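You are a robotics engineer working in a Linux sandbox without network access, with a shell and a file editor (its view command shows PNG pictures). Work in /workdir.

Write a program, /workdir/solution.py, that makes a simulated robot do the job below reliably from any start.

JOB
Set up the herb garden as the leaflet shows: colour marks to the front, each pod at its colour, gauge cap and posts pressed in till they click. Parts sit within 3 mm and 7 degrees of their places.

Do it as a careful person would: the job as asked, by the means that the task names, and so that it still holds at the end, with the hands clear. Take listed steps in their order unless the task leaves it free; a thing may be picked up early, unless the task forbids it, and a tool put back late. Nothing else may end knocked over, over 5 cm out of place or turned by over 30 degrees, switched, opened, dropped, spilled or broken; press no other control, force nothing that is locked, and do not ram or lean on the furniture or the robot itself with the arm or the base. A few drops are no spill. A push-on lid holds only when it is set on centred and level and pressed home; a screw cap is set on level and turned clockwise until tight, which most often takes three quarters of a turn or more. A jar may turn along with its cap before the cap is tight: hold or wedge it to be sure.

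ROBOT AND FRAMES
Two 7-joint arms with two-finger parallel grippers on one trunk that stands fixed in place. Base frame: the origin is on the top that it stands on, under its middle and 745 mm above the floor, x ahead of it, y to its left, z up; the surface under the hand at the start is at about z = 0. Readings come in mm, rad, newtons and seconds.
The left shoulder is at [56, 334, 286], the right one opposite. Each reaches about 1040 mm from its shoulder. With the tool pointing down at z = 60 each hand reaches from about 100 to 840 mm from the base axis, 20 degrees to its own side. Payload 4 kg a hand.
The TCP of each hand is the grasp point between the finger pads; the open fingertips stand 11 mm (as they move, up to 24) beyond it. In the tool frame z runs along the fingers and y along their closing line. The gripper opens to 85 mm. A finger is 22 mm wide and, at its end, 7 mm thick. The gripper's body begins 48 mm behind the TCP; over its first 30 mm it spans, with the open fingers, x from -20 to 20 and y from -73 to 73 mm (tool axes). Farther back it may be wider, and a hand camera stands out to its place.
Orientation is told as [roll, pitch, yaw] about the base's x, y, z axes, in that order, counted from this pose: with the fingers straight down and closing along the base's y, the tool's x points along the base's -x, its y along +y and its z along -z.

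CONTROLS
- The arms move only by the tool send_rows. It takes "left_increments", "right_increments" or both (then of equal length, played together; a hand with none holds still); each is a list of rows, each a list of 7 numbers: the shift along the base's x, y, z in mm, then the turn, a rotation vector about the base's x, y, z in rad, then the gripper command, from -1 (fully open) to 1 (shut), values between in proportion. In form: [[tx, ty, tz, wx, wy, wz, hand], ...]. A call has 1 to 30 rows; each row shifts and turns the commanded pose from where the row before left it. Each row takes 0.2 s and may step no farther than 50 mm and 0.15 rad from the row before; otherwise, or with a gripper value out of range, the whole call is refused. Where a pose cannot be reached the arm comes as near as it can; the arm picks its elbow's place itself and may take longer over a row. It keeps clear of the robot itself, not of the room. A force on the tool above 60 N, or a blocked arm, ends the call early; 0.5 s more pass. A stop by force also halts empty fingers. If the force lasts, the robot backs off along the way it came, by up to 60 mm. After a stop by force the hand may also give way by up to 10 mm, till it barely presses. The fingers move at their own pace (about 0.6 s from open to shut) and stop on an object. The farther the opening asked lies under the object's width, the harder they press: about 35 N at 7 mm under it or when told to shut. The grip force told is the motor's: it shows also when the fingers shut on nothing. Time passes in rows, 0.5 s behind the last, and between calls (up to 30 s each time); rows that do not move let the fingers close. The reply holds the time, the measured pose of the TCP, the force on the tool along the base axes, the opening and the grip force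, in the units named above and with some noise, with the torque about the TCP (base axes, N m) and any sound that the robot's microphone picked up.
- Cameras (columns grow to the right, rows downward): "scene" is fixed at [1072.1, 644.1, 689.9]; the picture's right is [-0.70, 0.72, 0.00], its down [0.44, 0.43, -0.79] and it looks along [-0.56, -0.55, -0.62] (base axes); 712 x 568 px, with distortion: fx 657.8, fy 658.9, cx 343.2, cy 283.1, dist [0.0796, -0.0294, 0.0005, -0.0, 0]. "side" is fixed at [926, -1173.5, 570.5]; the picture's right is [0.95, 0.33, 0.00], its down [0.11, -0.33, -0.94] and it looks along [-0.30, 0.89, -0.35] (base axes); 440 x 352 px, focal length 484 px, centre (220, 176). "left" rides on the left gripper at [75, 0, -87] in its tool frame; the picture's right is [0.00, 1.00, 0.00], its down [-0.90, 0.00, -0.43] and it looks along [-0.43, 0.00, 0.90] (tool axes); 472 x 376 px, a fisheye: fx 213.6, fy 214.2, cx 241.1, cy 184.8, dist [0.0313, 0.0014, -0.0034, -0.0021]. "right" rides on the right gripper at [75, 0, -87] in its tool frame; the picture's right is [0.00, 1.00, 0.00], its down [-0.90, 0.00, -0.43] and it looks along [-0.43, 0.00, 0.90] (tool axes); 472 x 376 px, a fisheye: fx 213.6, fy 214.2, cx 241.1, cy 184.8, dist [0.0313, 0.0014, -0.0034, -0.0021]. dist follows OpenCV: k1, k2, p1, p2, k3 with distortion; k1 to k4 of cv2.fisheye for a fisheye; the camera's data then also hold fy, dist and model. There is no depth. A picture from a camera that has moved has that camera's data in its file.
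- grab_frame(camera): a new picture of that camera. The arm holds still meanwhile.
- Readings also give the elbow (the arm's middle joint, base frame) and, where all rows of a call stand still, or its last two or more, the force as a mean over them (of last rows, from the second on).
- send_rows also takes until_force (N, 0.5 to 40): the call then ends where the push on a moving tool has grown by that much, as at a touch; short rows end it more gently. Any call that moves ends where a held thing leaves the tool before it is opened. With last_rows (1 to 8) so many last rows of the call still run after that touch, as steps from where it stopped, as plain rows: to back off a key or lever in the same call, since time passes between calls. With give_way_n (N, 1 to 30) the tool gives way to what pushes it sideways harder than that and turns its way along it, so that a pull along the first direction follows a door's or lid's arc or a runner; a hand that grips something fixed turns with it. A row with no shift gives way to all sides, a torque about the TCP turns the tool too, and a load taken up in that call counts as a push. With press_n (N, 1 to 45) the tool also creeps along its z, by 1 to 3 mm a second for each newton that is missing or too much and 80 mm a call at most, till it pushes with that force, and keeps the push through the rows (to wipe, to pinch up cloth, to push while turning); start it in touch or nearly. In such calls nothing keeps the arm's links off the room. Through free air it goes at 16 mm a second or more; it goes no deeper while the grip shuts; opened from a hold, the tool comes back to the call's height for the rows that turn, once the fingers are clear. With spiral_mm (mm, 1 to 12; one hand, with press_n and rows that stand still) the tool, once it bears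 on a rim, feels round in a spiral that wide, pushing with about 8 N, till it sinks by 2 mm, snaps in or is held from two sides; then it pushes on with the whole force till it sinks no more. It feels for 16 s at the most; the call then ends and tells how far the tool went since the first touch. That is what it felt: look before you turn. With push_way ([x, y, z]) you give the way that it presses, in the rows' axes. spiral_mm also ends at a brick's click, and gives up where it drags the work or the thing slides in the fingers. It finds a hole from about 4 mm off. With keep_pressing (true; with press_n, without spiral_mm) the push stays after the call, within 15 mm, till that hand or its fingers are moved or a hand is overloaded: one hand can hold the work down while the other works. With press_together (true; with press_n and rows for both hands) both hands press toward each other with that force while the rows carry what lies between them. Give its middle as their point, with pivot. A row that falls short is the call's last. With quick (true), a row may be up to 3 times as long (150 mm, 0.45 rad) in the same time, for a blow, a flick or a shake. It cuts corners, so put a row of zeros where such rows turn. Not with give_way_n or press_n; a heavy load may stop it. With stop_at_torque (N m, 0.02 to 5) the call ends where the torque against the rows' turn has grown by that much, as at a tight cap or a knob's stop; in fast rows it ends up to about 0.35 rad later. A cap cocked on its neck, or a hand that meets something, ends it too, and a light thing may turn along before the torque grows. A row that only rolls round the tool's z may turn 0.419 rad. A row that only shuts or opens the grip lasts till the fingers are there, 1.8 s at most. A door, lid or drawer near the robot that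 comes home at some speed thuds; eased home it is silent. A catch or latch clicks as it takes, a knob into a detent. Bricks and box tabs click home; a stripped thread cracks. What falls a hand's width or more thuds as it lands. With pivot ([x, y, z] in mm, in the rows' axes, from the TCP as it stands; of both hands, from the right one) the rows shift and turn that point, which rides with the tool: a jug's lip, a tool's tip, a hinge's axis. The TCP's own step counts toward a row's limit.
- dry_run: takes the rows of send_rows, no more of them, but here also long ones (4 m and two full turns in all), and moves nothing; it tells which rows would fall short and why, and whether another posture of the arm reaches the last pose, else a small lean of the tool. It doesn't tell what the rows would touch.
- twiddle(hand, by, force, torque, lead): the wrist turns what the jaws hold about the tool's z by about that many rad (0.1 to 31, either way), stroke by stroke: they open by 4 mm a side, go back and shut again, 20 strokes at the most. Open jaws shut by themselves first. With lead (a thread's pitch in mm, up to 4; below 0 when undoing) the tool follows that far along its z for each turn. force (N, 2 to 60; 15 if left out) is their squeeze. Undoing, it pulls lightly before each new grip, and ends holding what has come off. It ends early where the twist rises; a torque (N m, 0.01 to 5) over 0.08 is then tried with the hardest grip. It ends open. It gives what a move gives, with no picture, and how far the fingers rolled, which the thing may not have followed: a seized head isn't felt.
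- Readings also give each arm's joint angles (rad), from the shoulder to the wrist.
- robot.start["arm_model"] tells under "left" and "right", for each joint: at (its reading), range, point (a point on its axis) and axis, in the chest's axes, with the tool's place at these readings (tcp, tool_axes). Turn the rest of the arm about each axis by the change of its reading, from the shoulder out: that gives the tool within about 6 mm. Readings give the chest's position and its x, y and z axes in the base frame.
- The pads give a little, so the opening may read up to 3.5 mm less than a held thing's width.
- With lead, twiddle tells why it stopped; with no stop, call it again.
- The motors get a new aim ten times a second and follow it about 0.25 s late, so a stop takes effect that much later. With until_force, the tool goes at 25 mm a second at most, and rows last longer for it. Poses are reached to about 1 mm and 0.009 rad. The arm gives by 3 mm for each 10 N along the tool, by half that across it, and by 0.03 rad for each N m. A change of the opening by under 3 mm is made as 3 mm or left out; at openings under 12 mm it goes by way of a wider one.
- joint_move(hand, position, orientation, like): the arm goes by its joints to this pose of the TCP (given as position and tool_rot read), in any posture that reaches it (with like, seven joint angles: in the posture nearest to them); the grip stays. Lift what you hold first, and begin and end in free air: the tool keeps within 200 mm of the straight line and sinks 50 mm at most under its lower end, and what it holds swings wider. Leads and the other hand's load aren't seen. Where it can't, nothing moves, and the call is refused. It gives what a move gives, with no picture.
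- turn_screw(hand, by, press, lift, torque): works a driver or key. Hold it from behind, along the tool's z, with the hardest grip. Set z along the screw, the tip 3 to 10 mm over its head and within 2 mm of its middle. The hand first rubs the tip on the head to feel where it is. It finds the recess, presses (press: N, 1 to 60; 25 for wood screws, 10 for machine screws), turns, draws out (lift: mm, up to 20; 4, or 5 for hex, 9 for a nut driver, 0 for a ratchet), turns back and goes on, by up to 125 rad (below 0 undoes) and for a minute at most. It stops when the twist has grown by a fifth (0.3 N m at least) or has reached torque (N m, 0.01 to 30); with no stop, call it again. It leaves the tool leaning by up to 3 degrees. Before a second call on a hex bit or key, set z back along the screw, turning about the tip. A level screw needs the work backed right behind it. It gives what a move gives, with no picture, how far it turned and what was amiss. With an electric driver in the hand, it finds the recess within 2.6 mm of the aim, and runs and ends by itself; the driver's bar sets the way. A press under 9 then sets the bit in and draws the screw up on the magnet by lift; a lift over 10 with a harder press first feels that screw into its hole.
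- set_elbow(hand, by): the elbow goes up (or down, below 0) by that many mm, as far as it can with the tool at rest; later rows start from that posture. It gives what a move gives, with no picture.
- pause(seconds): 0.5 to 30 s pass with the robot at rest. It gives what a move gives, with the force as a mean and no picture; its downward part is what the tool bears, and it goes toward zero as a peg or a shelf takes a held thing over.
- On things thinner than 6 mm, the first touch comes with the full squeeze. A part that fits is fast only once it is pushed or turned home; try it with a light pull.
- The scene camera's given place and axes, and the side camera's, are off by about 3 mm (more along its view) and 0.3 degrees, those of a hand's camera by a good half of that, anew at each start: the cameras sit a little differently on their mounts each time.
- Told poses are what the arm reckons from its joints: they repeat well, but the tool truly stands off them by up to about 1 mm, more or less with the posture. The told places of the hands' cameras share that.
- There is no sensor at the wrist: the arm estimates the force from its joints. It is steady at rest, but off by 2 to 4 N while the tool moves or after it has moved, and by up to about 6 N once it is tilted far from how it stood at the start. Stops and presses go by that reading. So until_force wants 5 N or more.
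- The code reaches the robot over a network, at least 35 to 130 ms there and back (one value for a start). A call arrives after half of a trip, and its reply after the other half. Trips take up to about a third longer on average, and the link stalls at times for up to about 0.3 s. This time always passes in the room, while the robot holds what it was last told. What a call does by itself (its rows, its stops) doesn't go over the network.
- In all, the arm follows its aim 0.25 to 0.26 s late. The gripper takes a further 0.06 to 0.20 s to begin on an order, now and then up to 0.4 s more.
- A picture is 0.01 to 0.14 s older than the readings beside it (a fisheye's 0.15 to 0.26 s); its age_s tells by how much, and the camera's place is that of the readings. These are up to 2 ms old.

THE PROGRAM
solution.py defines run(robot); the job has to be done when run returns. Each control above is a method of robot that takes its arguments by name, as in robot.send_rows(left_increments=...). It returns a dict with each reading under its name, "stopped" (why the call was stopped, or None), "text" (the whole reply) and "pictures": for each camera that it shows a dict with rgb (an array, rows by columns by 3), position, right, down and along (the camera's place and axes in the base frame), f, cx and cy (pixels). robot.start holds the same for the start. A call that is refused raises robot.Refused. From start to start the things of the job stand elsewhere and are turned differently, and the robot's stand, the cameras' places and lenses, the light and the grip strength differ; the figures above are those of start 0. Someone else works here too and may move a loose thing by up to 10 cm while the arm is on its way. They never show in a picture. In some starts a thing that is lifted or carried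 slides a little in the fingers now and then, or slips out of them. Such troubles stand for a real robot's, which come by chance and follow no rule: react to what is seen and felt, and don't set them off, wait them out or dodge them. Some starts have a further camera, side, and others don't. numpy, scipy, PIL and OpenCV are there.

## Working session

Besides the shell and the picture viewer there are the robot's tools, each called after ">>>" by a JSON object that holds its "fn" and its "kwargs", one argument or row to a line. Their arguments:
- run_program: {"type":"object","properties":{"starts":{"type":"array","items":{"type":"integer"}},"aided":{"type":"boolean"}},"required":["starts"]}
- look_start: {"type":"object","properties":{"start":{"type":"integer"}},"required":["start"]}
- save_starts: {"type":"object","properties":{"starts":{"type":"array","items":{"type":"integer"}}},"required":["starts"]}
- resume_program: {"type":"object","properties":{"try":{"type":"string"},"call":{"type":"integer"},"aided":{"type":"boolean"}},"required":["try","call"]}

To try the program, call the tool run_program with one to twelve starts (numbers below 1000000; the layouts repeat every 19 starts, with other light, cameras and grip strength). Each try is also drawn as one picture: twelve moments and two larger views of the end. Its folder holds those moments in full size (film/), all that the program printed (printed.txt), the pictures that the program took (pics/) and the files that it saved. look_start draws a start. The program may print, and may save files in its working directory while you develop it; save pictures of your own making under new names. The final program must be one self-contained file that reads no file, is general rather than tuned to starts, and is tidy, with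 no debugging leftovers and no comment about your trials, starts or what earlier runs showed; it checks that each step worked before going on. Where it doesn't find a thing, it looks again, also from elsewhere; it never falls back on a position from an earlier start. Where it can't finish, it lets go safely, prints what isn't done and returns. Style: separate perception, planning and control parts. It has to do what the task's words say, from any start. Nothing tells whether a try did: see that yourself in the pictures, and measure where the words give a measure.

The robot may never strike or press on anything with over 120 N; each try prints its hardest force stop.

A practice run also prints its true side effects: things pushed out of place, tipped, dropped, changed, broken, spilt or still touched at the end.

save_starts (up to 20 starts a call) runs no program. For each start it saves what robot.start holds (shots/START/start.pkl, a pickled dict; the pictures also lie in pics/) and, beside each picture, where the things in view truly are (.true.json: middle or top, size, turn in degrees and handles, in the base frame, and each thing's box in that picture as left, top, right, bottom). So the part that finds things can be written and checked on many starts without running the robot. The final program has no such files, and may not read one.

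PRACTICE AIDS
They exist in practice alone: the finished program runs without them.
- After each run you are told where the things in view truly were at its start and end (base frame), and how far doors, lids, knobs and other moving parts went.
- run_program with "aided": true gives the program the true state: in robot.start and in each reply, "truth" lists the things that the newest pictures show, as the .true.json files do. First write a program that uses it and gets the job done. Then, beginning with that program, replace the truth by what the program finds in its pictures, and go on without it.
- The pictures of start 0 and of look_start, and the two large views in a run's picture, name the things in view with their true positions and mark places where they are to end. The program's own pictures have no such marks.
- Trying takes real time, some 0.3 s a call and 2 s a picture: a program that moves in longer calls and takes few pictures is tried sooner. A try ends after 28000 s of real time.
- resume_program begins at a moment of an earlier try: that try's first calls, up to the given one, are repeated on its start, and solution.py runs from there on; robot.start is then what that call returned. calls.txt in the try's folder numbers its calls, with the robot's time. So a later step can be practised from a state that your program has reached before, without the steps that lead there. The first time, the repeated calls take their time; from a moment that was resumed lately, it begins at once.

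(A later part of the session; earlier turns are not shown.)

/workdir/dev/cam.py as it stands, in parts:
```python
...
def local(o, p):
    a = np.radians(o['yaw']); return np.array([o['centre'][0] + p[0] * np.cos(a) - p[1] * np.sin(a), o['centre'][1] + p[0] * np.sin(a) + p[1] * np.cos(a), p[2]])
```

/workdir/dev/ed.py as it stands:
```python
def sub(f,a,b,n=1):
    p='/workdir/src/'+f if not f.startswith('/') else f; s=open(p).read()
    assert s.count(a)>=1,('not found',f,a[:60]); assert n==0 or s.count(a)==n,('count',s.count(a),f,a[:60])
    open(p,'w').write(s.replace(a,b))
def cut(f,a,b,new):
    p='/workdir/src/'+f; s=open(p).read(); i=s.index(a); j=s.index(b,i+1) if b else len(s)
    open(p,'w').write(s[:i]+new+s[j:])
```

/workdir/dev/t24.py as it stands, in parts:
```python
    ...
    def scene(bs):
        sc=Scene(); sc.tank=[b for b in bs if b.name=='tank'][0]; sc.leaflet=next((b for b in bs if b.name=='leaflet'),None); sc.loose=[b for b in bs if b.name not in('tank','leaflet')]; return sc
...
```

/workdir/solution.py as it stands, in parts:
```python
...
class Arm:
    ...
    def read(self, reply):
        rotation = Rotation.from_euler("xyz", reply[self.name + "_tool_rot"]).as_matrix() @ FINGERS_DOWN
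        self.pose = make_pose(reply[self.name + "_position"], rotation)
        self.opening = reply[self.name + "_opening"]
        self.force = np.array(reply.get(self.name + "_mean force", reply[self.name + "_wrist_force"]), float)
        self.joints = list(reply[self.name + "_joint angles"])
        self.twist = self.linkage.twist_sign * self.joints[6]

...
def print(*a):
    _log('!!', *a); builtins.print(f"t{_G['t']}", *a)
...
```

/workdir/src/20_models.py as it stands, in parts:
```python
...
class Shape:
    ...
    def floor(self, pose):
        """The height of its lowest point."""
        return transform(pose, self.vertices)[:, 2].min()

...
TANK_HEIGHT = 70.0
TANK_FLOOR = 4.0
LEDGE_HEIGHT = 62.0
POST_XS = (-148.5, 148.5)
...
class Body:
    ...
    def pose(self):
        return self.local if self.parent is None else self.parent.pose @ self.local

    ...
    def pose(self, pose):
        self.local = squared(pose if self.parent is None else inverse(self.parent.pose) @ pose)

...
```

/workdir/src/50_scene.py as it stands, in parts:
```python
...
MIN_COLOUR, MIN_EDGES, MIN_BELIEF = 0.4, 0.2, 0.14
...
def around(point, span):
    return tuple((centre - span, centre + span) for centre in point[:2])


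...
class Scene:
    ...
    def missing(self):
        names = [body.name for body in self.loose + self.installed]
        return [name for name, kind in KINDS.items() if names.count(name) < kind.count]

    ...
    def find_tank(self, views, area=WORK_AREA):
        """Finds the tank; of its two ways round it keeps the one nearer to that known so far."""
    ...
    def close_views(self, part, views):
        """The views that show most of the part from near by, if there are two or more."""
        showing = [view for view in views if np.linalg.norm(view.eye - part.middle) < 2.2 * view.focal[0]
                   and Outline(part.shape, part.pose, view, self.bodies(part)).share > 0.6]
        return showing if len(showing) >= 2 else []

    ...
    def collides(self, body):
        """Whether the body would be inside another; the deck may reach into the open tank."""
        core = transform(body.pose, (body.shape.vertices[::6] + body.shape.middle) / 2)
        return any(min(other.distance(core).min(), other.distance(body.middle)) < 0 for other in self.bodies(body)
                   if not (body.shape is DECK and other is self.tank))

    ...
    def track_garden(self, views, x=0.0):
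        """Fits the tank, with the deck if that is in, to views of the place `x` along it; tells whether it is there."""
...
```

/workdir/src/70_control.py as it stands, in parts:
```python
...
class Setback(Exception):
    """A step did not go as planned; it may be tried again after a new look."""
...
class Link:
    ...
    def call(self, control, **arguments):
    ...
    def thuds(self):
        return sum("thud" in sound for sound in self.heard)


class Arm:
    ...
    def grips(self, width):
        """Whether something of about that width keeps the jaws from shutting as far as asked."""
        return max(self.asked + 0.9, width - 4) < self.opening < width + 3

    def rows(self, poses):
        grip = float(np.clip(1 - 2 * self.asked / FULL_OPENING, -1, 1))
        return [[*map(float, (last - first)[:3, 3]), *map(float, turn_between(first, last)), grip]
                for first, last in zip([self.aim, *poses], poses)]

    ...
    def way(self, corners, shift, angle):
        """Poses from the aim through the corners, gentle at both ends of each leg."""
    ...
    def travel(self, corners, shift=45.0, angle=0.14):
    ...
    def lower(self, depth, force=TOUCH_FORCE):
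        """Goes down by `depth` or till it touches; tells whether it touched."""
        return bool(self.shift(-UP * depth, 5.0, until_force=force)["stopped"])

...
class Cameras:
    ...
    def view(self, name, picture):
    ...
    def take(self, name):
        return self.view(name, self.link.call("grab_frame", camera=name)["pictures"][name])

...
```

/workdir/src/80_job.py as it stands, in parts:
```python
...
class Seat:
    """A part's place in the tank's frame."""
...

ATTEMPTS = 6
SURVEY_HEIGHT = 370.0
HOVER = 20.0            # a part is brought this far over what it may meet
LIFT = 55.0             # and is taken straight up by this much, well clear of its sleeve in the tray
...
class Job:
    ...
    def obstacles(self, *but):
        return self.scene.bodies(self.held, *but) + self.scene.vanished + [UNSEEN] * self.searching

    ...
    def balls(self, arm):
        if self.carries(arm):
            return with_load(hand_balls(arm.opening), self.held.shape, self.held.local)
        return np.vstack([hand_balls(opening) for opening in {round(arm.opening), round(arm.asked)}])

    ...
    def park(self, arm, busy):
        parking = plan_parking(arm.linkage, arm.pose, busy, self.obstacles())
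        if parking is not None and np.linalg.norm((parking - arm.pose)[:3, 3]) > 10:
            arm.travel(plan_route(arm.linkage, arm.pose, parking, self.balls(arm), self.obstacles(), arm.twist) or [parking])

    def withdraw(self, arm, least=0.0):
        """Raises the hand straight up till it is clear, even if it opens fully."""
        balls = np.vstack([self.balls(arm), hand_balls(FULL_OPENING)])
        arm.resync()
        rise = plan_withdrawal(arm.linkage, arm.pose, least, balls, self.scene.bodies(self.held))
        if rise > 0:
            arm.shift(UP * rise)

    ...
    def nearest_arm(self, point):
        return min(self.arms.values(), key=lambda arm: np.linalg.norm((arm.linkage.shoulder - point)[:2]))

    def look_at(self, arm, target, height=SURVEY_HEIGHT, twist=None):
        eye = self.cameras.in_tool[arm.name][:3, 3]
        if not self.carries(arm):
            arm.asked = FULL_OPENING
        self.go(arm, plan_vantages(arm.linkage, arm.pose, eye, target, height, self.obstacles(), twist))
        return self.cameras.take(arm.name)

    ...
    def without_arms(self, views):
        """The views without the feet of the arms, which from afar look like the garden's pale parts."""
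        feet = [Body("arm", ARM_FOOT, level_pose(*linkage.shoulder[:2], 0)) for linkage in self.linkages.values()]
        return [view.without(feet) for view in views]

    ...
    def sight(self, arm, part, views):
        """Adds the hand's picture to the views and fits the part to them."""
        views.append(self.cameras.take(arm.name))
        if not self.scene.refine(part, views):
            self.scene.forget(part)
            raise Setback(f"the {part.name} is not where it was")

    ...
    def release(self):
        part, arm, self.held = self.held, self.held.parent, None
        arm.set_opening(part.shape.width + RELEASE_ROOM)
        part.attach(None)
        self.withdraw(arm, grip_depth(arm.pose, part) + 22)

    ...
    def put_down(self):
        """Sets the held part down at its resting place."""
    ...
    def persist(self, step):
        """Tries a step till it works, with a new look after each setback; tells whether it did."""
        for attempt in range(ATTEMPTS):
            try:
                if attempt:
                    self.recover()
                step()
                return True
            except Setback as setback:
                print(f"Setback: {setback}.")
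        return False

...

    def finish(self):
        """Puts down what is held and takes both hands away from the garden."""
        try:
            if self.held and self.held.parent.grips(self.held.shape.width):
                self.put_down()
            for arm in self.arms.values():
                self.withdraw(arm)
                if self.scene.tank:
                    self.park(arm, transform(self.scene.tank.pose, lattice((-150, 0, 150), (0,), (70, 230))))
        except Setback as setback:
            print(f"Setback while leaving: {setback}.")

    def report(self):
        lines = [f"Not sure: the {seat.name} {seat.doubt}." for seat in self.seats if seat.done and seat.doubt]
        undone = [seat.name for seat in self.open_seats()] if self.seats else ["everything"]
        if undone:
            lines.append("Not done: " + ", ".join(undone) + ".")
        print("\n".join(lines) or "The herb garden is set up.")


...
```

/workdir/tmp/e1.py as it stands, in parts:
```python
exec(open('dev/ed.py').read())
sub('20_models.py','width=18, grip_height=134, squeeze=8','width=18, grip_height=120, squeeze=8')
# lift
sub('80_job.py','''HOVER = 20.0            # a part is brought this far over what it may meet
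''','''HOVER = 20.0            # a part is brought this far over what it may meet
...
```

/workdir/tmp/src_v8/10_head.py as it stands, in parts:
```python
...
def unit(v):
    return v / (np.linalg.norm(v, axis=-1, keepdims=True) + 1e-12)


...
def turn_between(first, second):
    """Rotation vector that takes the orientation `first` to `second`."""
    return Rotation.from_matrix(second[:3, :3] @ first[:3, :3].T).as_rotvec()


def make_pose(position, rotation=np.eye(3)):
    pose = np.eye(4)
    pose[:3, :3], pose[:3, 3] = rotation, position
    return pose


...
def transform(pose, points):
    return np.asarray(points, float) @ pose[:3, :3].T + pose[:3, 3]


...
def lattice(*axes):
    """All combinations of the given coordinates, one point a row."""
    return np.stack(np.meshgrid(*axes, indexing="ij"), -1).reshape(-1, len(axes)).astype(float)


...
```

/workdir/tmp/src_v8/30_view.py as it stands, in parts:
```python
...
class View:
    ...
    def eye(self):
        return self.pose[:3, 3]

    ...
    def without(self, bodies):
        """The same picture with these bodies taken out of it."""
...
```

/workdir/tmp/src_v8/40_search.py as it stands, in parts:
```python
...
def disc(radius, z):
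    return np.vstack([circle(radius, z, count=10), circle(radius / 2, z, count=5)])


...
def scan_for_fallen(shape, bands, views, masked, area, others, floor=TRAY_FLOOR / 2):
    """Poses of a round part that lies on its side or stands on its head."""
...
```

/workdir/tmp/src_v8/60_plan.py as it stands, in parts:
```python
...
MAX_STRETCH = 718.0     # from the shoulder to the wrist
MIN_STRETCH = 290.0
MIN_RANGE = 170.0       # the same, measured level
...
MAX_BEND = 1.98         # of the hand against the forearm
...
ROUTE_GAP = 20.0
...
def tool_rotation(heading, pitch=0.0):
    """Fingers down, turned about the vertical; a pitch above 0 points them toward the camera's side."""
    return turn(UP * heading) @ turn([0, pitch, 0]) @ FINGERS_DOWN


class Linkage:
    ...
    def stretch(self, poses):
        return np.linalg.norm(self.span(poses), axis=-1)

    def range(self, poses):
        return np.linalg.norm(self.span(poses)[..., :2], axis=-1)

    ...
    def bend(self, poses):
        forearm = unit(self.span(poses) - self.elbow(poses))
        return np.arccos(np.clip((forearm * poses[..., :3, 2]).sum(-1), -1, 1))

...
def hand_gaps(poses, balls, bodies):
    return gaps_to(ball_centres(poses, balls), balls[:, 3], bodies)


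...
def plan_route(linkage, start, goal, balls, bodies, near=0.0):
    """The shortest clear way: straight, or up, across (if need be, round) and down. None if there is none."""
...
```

View /workdir/tmp/a.png

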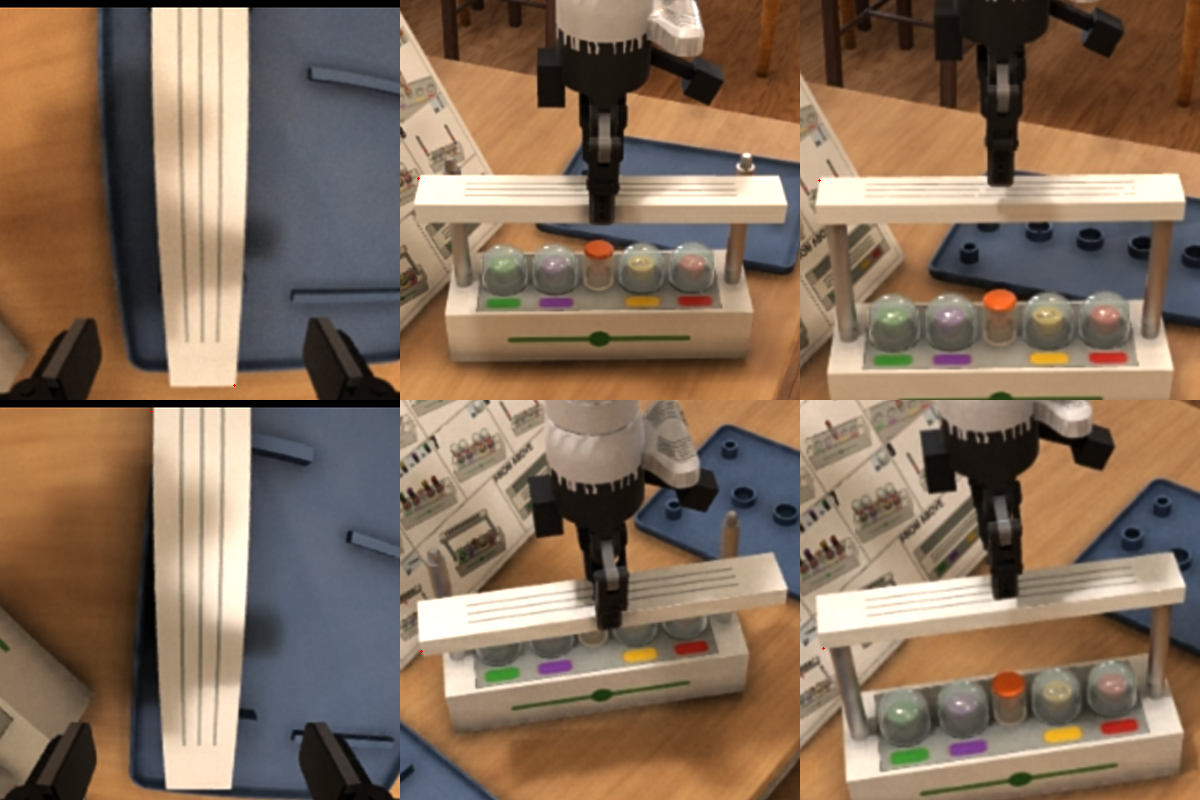

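```bash
cd /workdir && cat src/10_head.py dev/build.sh && cat > tmp/lint.py <<'E'
import ast,re,sys,collections
src=open(sys.argv[1]).read(); t=ast.parse(src)
words=collections.Counter(re.findall(r'[A-Za-z_]\w*',src))
for n in ast.walk(t):
    names=[]
    if isinstance(n,(ast.FunctionDef,ast.ClassDef)): names=[n.name]
    if isinstance(n,(ast.Import,ast.ImportFrom)): names=[(a.asname or a.name) for a in n.names]
    for x in names:
        if words[x]<2 and not x.startswith('__'): print('unused',x,n.lineno)
for n in t.body:
    if isinstance(n,ast.Assign):
        for x in ast.walk(n):
            if isinstance(x,ast.Name) and isinstance(x.ctx,ast.Store) and words[x.id]<2: print('unused const',x.id)
for f in ast.walk(t):
    if isinstance(f,ast.FunctionDef):
        loads={x.id for x in ast.walk(f) if isinstance(x,ast.Name) and isinstance(x.ctx,ast.Load)}
        stores={x.id for x in ast.walk(f) if isinstance(x,ast.Name) and isinstance(x.ctx,ast.Store)}|{a.arg for a in f.args.args}
        for x in stores-loads-{'_','self'}: print('unused local',f.name,x)
attrs=collections.Counter((x.attr,type(x.ctx).__name__) for x in ast.walk(t) if isinstance(x,ast.Attribute))
for (a,c),k in attrs.items():
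    if c=='Store' and (a,'Load') not in attrs: print('unused attr',a)
L=[len(l) for l in src.splitlines()]; print(len(L),'lines; >120:',sum(l>120 for l in L),'max',max(L))
E
dev/build.sh && python3 tmp/lint.py solution.py
```

```text
"""Assembles the worktop herb garden in the leaflet's order.

Sections: geometry, models (parts and hand), perception, planning, control, job.
Units are mm, rad and N. A pose is a 4 x 4 matrix in the base frame. A part's
frame has its origin in the middle of its underside and z upward; the front of
the tank and of the deck is their -y side.
"""
import copy
from contextlib import suppress
from dataclasses import dataclass, field
from itertools import combinations, permutations, product

import cv2
import numpy as np
from scipy import ndimage
from scipy.spatial.transform import Rotation

# ---------------------------------------------------------------------------
# Geometry
# ---------------------------------------------------------------------------

UP = np.array([0.0, 0.0, 1.0])
FINGERS_DOWN = np.diag([-1.0, 1.0, -1.0])


def unit(v):
    return v / (np.linalg.norm(v, axis=-1, keepdims=True) + 1e-12)


def wrap(angle):
    return (angle + np.pi) % (2 * np.pi) - np.pi


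def turn(vector):
    return Rotation.from_rotvec(vector).as_matrix()


def turn_between(first, second):
    """Rotation vector that takes the orientation `first` to `second`."""
    return Rotation.from_matrix(second[:3, :3] @ first[:3, :3].T).as_rotvec()


def make_pose(position, rotation=np.eye(3)):
    pose = np.eye(4)
    pose[:3, :3], pose[:3, 3] = rotation, position
    return pose


def turned(vector):
    return make_pose([0, 0, 0], turn(vector))


def level_pose(x, y, z, yaw=0.0):
    return make_pose([x, y, z], turn(UP * yaw))


def inverse(pose):
    return make_pose(-pose[:3, :3].T @ pose[:3, 3], pose[:3, :3].T)


def squared(pose):
    """The pose without the rounding errors that products of poses pile up."""
    return make_pose(pose[:3, 3], Rotation.from_matrix(pose[:3, :3]).as_matrix())


def levelled(pose, z):
    return level_pose(pose[0, 3], pose[1, 3], z, yaw_of(pose))


def transform(pose, points):
    return np.asarray(points, float) @ pose[:3, :3].T + pose[:3, 3]


def shifted(pose, offset):
    return make_pose(pose[:3, 3] + offset, pose[:3, :3])


def yaw_of(pose):
    return np.arctan2(pose[1, 0], pose[0, 0])


def lean_of(pose):
    return np.arccos(np.clip(pose[2, 2], -1, 1))


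def heading_of(direction):
    return np.arctan2(direction[1], direction[0])


def lattice(*axes):
    """All combinations of the given coordinates, one point a row."""
    return np.stack(np.meshgrid(*axes, indexing="ij"), -1).reshape(-1, len(axes)).astype(float)


def circle(radius, z, x=0.0, y=0.0, count=48):
    angle = np.arange(count) * 2 * np.pi / count
    return np.stack([x + radius * np.cos(angle), y + radius * np.sin(angle), np.full(count, float(z))], 1)


def rectangle(length, width, z, x=0.0, y=0.0):
    return np.array([[x + a * length / 2, y + b * width / 2, z] for a, b in ((1, -1), (1, 1), (-1, 1), (-1, -1))])


def outside_distance(excess):
    """Signed distance from how far a point exceeds a solid's extents (last axis)."""
    return np.linalg.norm(np.maximum(excess, 0), axis=-1) + np.minimum(excess.max(-1), 0)


class Box:
    """A cuboid. `tone` is +1 for things lighter than what is round them, -1 for darker ones."""

    def __init__(self, length, width, bottom, top, tone=0):
        self.middle = np.array([0, 0, (bottom + top) / 2])
        self.half = np.array([length, width, top - bottom]) / 2
        self.vertices = self.middle + self.half * lattice((-1, 1), (-1, 1), (-1, 1))
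        self.tone = tone

    def distance(self, points):
        return outside_distance(np.abs(points - self.middle) - self.half)


class Lathe:
    """A convex solid of revolution, from (height, radius) pairs."""

    def __init__(self, *profile, tone=0):
        self.heights, self.radii = np.array(profile, float).T
        self.vertices = np.vstack([circle(radius, z) for z, radius in profile])
        self.tone = tone

    def distance(self, points):
        z = points[..., 2]
        radial = np.hypot(points[..., 0], points[..., 1]) - np.interp(z, self.heights, self.radii)
        axial = np.maximum(self.heights[0] - z, z - self.heights[-1])
        return outside_distance(np.stack([radial, axial], -1))


#!/bin/bash
# usage: build.sh [dev files...]
cd /workdir; cat src/[0-9]*.py "$@" > solution.py; python -c "import ast;ast.parse(open('solution.py').read())" && wc -l solution.py
2278 solution.py
unused run 2274
unused const TANK_FLOOR
2278 lines; >120: 29 max 130
```

```bash
cd /workdir && python3 - <<'E'
exec(open('dev/ed.py').read())
sub('20_models.py','TANK_FLOOR = 4.0\n','')
cut('80_job.py','    def finish(self','    def report(self','''    def let_go(self):
        """Puts the held part back or, if there is no way there, sets it on whatever is under it."""
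        with suppress(Setback):
            self.put_down()
        if self.held:
            self.held.parent.lower(self.held.shape.floor(self.held.pose))
            self.release()

    def finish(self):
        """Lets go of what is held and takes both hands away from the garden."""
        try:
            if self.held and self.held.parent.grips(self.held.shape.width):
                self.let_go()
            for arm in self.arms.values():
                self.withdraw(arm)
                if self.scene.tank:
                    self.park(arm, transform(self.scene.tank.pose, lattice((-150, 0, 150), (0,), (70, 230))))
        except MISHAPS as setback:
            print(f"Setback while leaving: {setback}.")

''')
sub('80_job.py','''            except Setback as setback:
                print(f"Setback: {setback}.")''','''            except MISHAPS as setback:
                print(f"Setback: {setback}.")''')
sub('80_job.py','''ATTEMPTS = 6
''','''ATTEMPTS = 6
MISHAPS = (Setback, LookupError, ValueError, cv2.error)     # the last three come of pictures that show too little
''')
E
awk 'length>120{print FILENAME":"FNR": "$0}' src/*.py
```

```text
src/20_models.py:68: CAP = Shape([Lathe((0, 16.3), (41, 16.2)), Lathe((41, 15.8), (44, 15.7), (44.7, 15))], width=32, grip_height=24, squeeze=8)
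src/30_view.py:243:             step = np.linalg.solve(rows.T @ (rows * trust[:, None]) + np.eye(13), rows.T @ (trust * gaps) - total / spread)
src/40_search.py:120:         inside = transform(rest, np.vstack([disc(shape.width / 4, z) for z in np.linspace(low, high, int(high - low) // 9 + 1)]))
src/50_scene.py:7:     """A sort of part: how it looks from above and from the side, at what heights it may stand, and how many there are."""
src/50_scene.py:141:                 if unit(sight) @ normal > 0.2 and shown.mean() > 0.5 and view.focal[0] * (sight @ normal) / (sight @ sight) > 0.2:
src/50_scene.py:172:                          scan(masked, kind.pattern, floor, area, not kind.shape.round, 2 * kind.count + 2) if colour > MIN_COLOUR]
src/50_scene.py:178:                 poses = scan_for_fallen(kind.shape, kind.bands, views, [view.without(others) for view in views], area, others)
src/50_scene.py:195:             if sighting.belief > 0 and name in self.missing() and not self.collides(body) and self.close_views(body, views):
src/50_scene.py:222:             freedom, reaches, frame = (3, 3, 2.5, 0.03, 0.03, 0.15), (4, 3, 2, 1.5), make_pose(transform(pose, shape.middle))
src/50_scene.py:309:             return np.mean([(fit.support + fit.weakest) / 2 for fit in fits if fit.count > 12] or [0]) - oddness, fits[0].pose
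src/60_plan.py:52:         return (stretch < MAX_STRETCH) & (stretch > MIN_STRETCH) & (self.range(poses) > MIN_RANGE) & (self.bend(poses) < MAX_BEND)
src/60_plan.py:87:         return 10 * max(np.linalg.norm((poses[1] - poses[0])[:3, 3]) / shift, np.linalg.norm(turn_between(*poses)) / angle)
src/60_plan.py:132:         return poses[(hand_gaps(poses, balls, bodies).min(-1) >= ROUTE_GAP) & (linkage.stretch(poses) < MAX_STRETCH + 8)]
src/60_plan.py:155:     for change, back, rise, pitch in lattice((0, -0.4, 0.4, -0.9, 0.9), np.arange(-120, 200, 30), (0, 40, 90), (0, 0.3)):
src/60_plan.py:158:         poses.append(make_pose(target + sight * (height + rise) / sight[2] + inward * back - rotation @ eye_in_tool, rotation))
src/60_plan.py:193:     poses = [make_pose(linkage.shoulder + [380 * np.cos(bearing), 380 * np.sin(bearing), 80], tool_rotation(bearing + np.pi))
src/60_plan.py:262:     """The best way round for a part held with this grip to come to its goal, or to `drop` above it; None if there is none."""
src/70_control.py:97:         verdict = self.link.call("dry_run", **{self.name + "_increments": self.rows(self.way(corners, 400, 0.8))})["text"]
src/70_control.py:107:         if np.linalg.norm((self.pose - corners[-1])[:3, 3]) > 6 or np.linalg.norm(turn_between(self.pose, corners[-1])) > 0.05:
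src/70_control.py:119:         self.read(self.link.call("joint_move", hand=self.name, position=pose[:3, 3].tolist(), orientation=angles.tolist(),
src/70_control.py:136:         """Pushes down harder and harder, giving way sideways, till `done()`, and eases off; tells whether it met anything."""
src/80_job.py:21:     return ([Seat("deck", 0, LEDGE_HEIGHT, 8, 0.5, 2), Seat("float", 0, 6, 80, 0.7, 5), Seat("cap", 0, 70, 30, 0.5, 5, True)]
src/80_job.py:89:             arm.travel(plan_route(arm.linkage, arm.pose, parking, self.balls(arm), self.obstacles(), arm.twist) or [parking])
src/80_job.py:180:                     views += self.without_arms([self.look_at(self.nearest_arm(spot), spot), cameras.take(cameras.fixed[0])])
src/80_job.py:194:         if not scene.track_garden(views) and not (scene.find_tank(views, around(middle, 320)) and scene.track_garden(views)):
src/80_job.py:236:             failures = sum(np.linalg.norm((grasp - failed)[:3, 3]) < 20 and np.linalg.norm(turn_between(grasp, failed)) < 0.5
src/80_job.py:346:         tops = [body.local[2, 3] + body.shape.height for body in scene.installed if abs(body.local[0, 3] - seat.x) < 160]
src/80_job.py:498:             if self.held is None and seat.part is None and (self.link.thuds() > self.thuds_explained or seat is self.seats[-1]):
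src/80_job.py:505:         """Looks whether a lost part has dropped into a place: into its own, or into one that it has to be taken from."""
```

```bash
cd /workdir && cp -r src tmp/src_v9 && python3 - <<'E'
exec(open('dev/ed.py').read())
def brk(f,a,b,indent):
    sub(f,a+' '+b,a+'\n'+' '*indent+b)
brk('20_models.py','(44.7, 15))],','width=32',12)
brk('30_view.py','rows.T @ (rows * trust[:, None]) + np.eye(13),','rows.T @ (trust',35)
sub('40_search.py','''        inside = transform(rest, np.vstack([disc(shape.width / 4, z) for z in np.linspace(low, high, int(high - low) // 9 + 1)]))
''','''        heights = np.linspace(low, high, int(high - low) // 9 + 1)
        inside = transform(rest, np.vstack([disc(shape.width / 4, z) for z in heights]))
''')
sub('50_scene.py','how it looks from above and from the side, at what heights it may stand, and how many there are.','its looks from above and from the side, the heights it may stand at, and how many there are.')
sub('50_scene.py','''                if unit(sight) @ normal > 0.2 and shown.mean() > 0.5 and view.focal[0] * (sight @ normal) / (sight @ sight) > 0.2:
''','''                per_mm = view.focal[0] * (sight @ normal) / (sight @ sight)
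                if unit(sight) @ normal > 0.2 and shown.mean() > 0.5 and per_mm > 0.2:
''')
brk('50_scene.py','2 * kind.count + 2)','if colour > MIN_COLOUR]',25)
sub('50_scene.py','''                poses = scan_for_fallen(kind.shape, kind.bands, views, [view.without(others) for view in views], area, others)
''','''                bare = [view.without(others) for view in views]
                poses = scan_for_fallen(kind.shape, kind.bands, views, bare, area, others)
''')
sub('50_scene.py','''            if sighting.belief > 0 and name in self.missing() and not self.collides(body) and self.close_views(body, views):
''','''            wanted = sighting.belief > 0 and name in self.missing()
            if wanted and not self.collides(body) and self.close_views(body, views):
''')
sub('50_scene.py','''            freedom, reaches, frame = (3, 3, 2.5, 0.03, 0.03, 0.15), (4, 3, 2, 1.5), make_pose(transform(pose, shape.middle))
''','''            freedom, reaches = (3, 3, 2.5, 0.03, 0.03, 0.15), (4, 3, 2, 1.5)
            frame = make_pose(transform(pose, shape.middle))
''')
sub('50_scene.py','''            return np.mean([(fit.support + fit.weakest) / 2 for fit in fits if fit.count > 12] or [0]) - oddness, fits[0].pose
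''','''            supports = [(fit.support + fit.weakest) / 2 for fit in fits if fit.count > 12]
            return np.mean(supports or [0]) - oddness, fits[0].pose
''')
sub('60_plan.py','''        return (stretch < MAX_STRETCH) & (stretch > MIN_STRETCH) & (self.range(poses) > MIN_RANGE) & (self.bend(poses) < MAX_BEND)
''','''        return ((stretch < MAX_STRETCH) & (stretch > MIN_STRETCH) & (self.range(poses) > MIN_RANGE)
                & (self.bend(poses) < MAX_BEND))
''')
brk('60_plan.py','(poses[1] - poses[0])[:3, 3]) / shift,','np.linalg.norm(turn_between(*poses))',24)
sub('60_plan.py','''        return poses[(hand_gaps(poses, balls, bodies).min(-1) >= ROUTE_GAP) & (linkage.stretch(poses) < MAX_STRETCH + 8)]
''','''        free = hand_gaps(poses, balls, bodies).min(-1) >= ROUTE_GAP
        return poses[free & (linkage.stretch(poses) < MAX_STRETCH + 8)]
''')
sub('60_plan.py','''    for change, back, rise, pitch in lattice((0, -0.4, 0.4, -0.9, 0.9), np.arange(-120, 200, 30), (0, 40, 90), (0, 0.3)):
''','''    options = lattice((0, -0.4, 0.4, -0.9, 0.9), np.arange(-120, 200, 30), (0, 40, 90), (0, 0.3))
    for change, back, rise, pitch in options:
''')
sub('60_plan.py','''        poses.append(make_pose(target + sight * (height + rise) / sight[2] + inward * back - rotation @ eye_in_tool, rotation))
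''','''        eye = target + sight * (height + rise) / sight[2] + inward * back
        poses.append(make_pose(eye - rotation @ eye_in_tool, rotation))
''')
sub('60_plan.py','''380 * np.sin(bearing), 80], tool_rotation(bearing + np.pi))
             for bearing''','''380 * np.sin(bearing), 80],
                       tool_rotation(bearing + np.pi)) for bearing''')
sub('60_plan.py','The best way round for a part held with this grip to come to its goal, or to `drop` above it; None if there is none.','The best way round for a part held with this grip to come to its goal, or to `drop` above it; or None.')
sub('70_control.py','''        verdict = self.link.call("dry_run", **{self.name + "_increments": self.rows(self.way(corners, 400, 0.8))})["text"]
''','''        rows = self.rows(self.way(corners, 400, 0.8))
        verdict = self.link.call("dry_run", **{self.name + "_increments": rows})["text"]
''')
sub('70_control.py','''        if np.linalg.norm((self.pose - corners[-1])[:3, 3]) > 6 or np.linalg.norm(turn_between(self.pose, corners[-1])) > 0.05:
''','''        if not alike(self.pose, corners[-1], 6, 0.05):
''')
sub('10_head.py','''def yaw_of(pose):''','''def alike(first, second, distance, angle):
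    return np.linalg.norm((first - second)[:3, 3]) < distance and np.linalg.norm(turn_between(first, second)) < angle


def yaw_of(pose):''')
sub('70_control.py','''position=pose[:3, 3].tolist(), orientation=angles.tolist(),
                                 like''','''position=pose[:3, 3].tolist(),
                                 orientation=angles.tolist(), like''')
sub('70_control.py','Pushes down harder and harder, giving way sideways, till `done()`, and eases off; tells whether it met anything.','Pushes down ever harder, giving way sideways, till `done()`, and eases off; tells whether it met anything.')
brk('80_job.py','Seat("float", 0, 6, 80, 0.7, 5),','Seat("cap"',13)
sub('80_job.py','''            arm.travel(plan_route(arm.linkage, arm.pose, parking, self.balls(arm), self.obstacles(), arm.twist) or [parking])
''','''            route = plan_route(arm.linkage, arm.pose, parking, self.balls(arm), self.obstacles(), arm.twist)
            arm.travel(route or [parking])
''')
sub('80_job.py','''                    views += self.without_arms([self.look_at(self.nearest_arm(spot), spot), cameras.take(cameras.fixed[0])])
''','''                    close = self.look_at(self.nearest_arm(spot), spot)
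                    views += self.without_arms([close, cameras.take(cameras.fixed[0])])
''')
sub('80_job.py','''        if not scene.track_garden(views) and not (scene.find_tank(views, around(middle, 320)) and scene.track_garden(views)):
            raise Setback("the tank is not to be seen")
''','''        if scene.track_garden(views):
            return
        if not (scene.find_tank(views, around(middle, 320)) and scene.track_garden(views)):
            raise Setback("the tank is not to be seen")
''')
sub('80_job.py','''            failures = sum(np.linalg.norm((grasp - failed)[:3, 3]) < 20 and np.linalg.norm(turn_between(grasp, failed)) < 0.5
                           for failed in self.tried_grasps)
''','''            failures = sum(alike(grasp, failed, 20, 0.5) for failed in self.tried_grasps)
''')
brk('80_job.py','body.shape.height for body in scene.installed','if abs(body.local[0, 3]',16)
sub('80_job.py','''            if self.held is None and seat.part is None and (self.link.thuds() > self.thuds_explained or seat is self.seats[-1]):
''','''            review_due = self.link.thuds() > self.thuds_explained or seat is self.seats[-1]
            if review_due and self.held is None and seat.part is None:
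''')
sub('80_job.py','Looks whether a lost part has dropped into a place: into its own, or into one that it has to be taken from.','Looks whether a lost part has dropped into a place: its own, or one that it has to be taken from.')
E
dev/build.sh && python3 tmp/lint.py solution.py && python3 -c "
import importlib.util as u
s=u.spec_from_file_location('s','solution.py'); m=u.module_from_spec(s); import sys; sys.modules['s']=m; s.loader.exec_module(m); print('ok')"; grep -nE "open\(|pickle|json|os\.|truth|start ?[0-9]|debug|TODO" solution.py
```

```text
2311 solution.py
unused run 2307
2311 lines; >120: 0 max 120
ok
```

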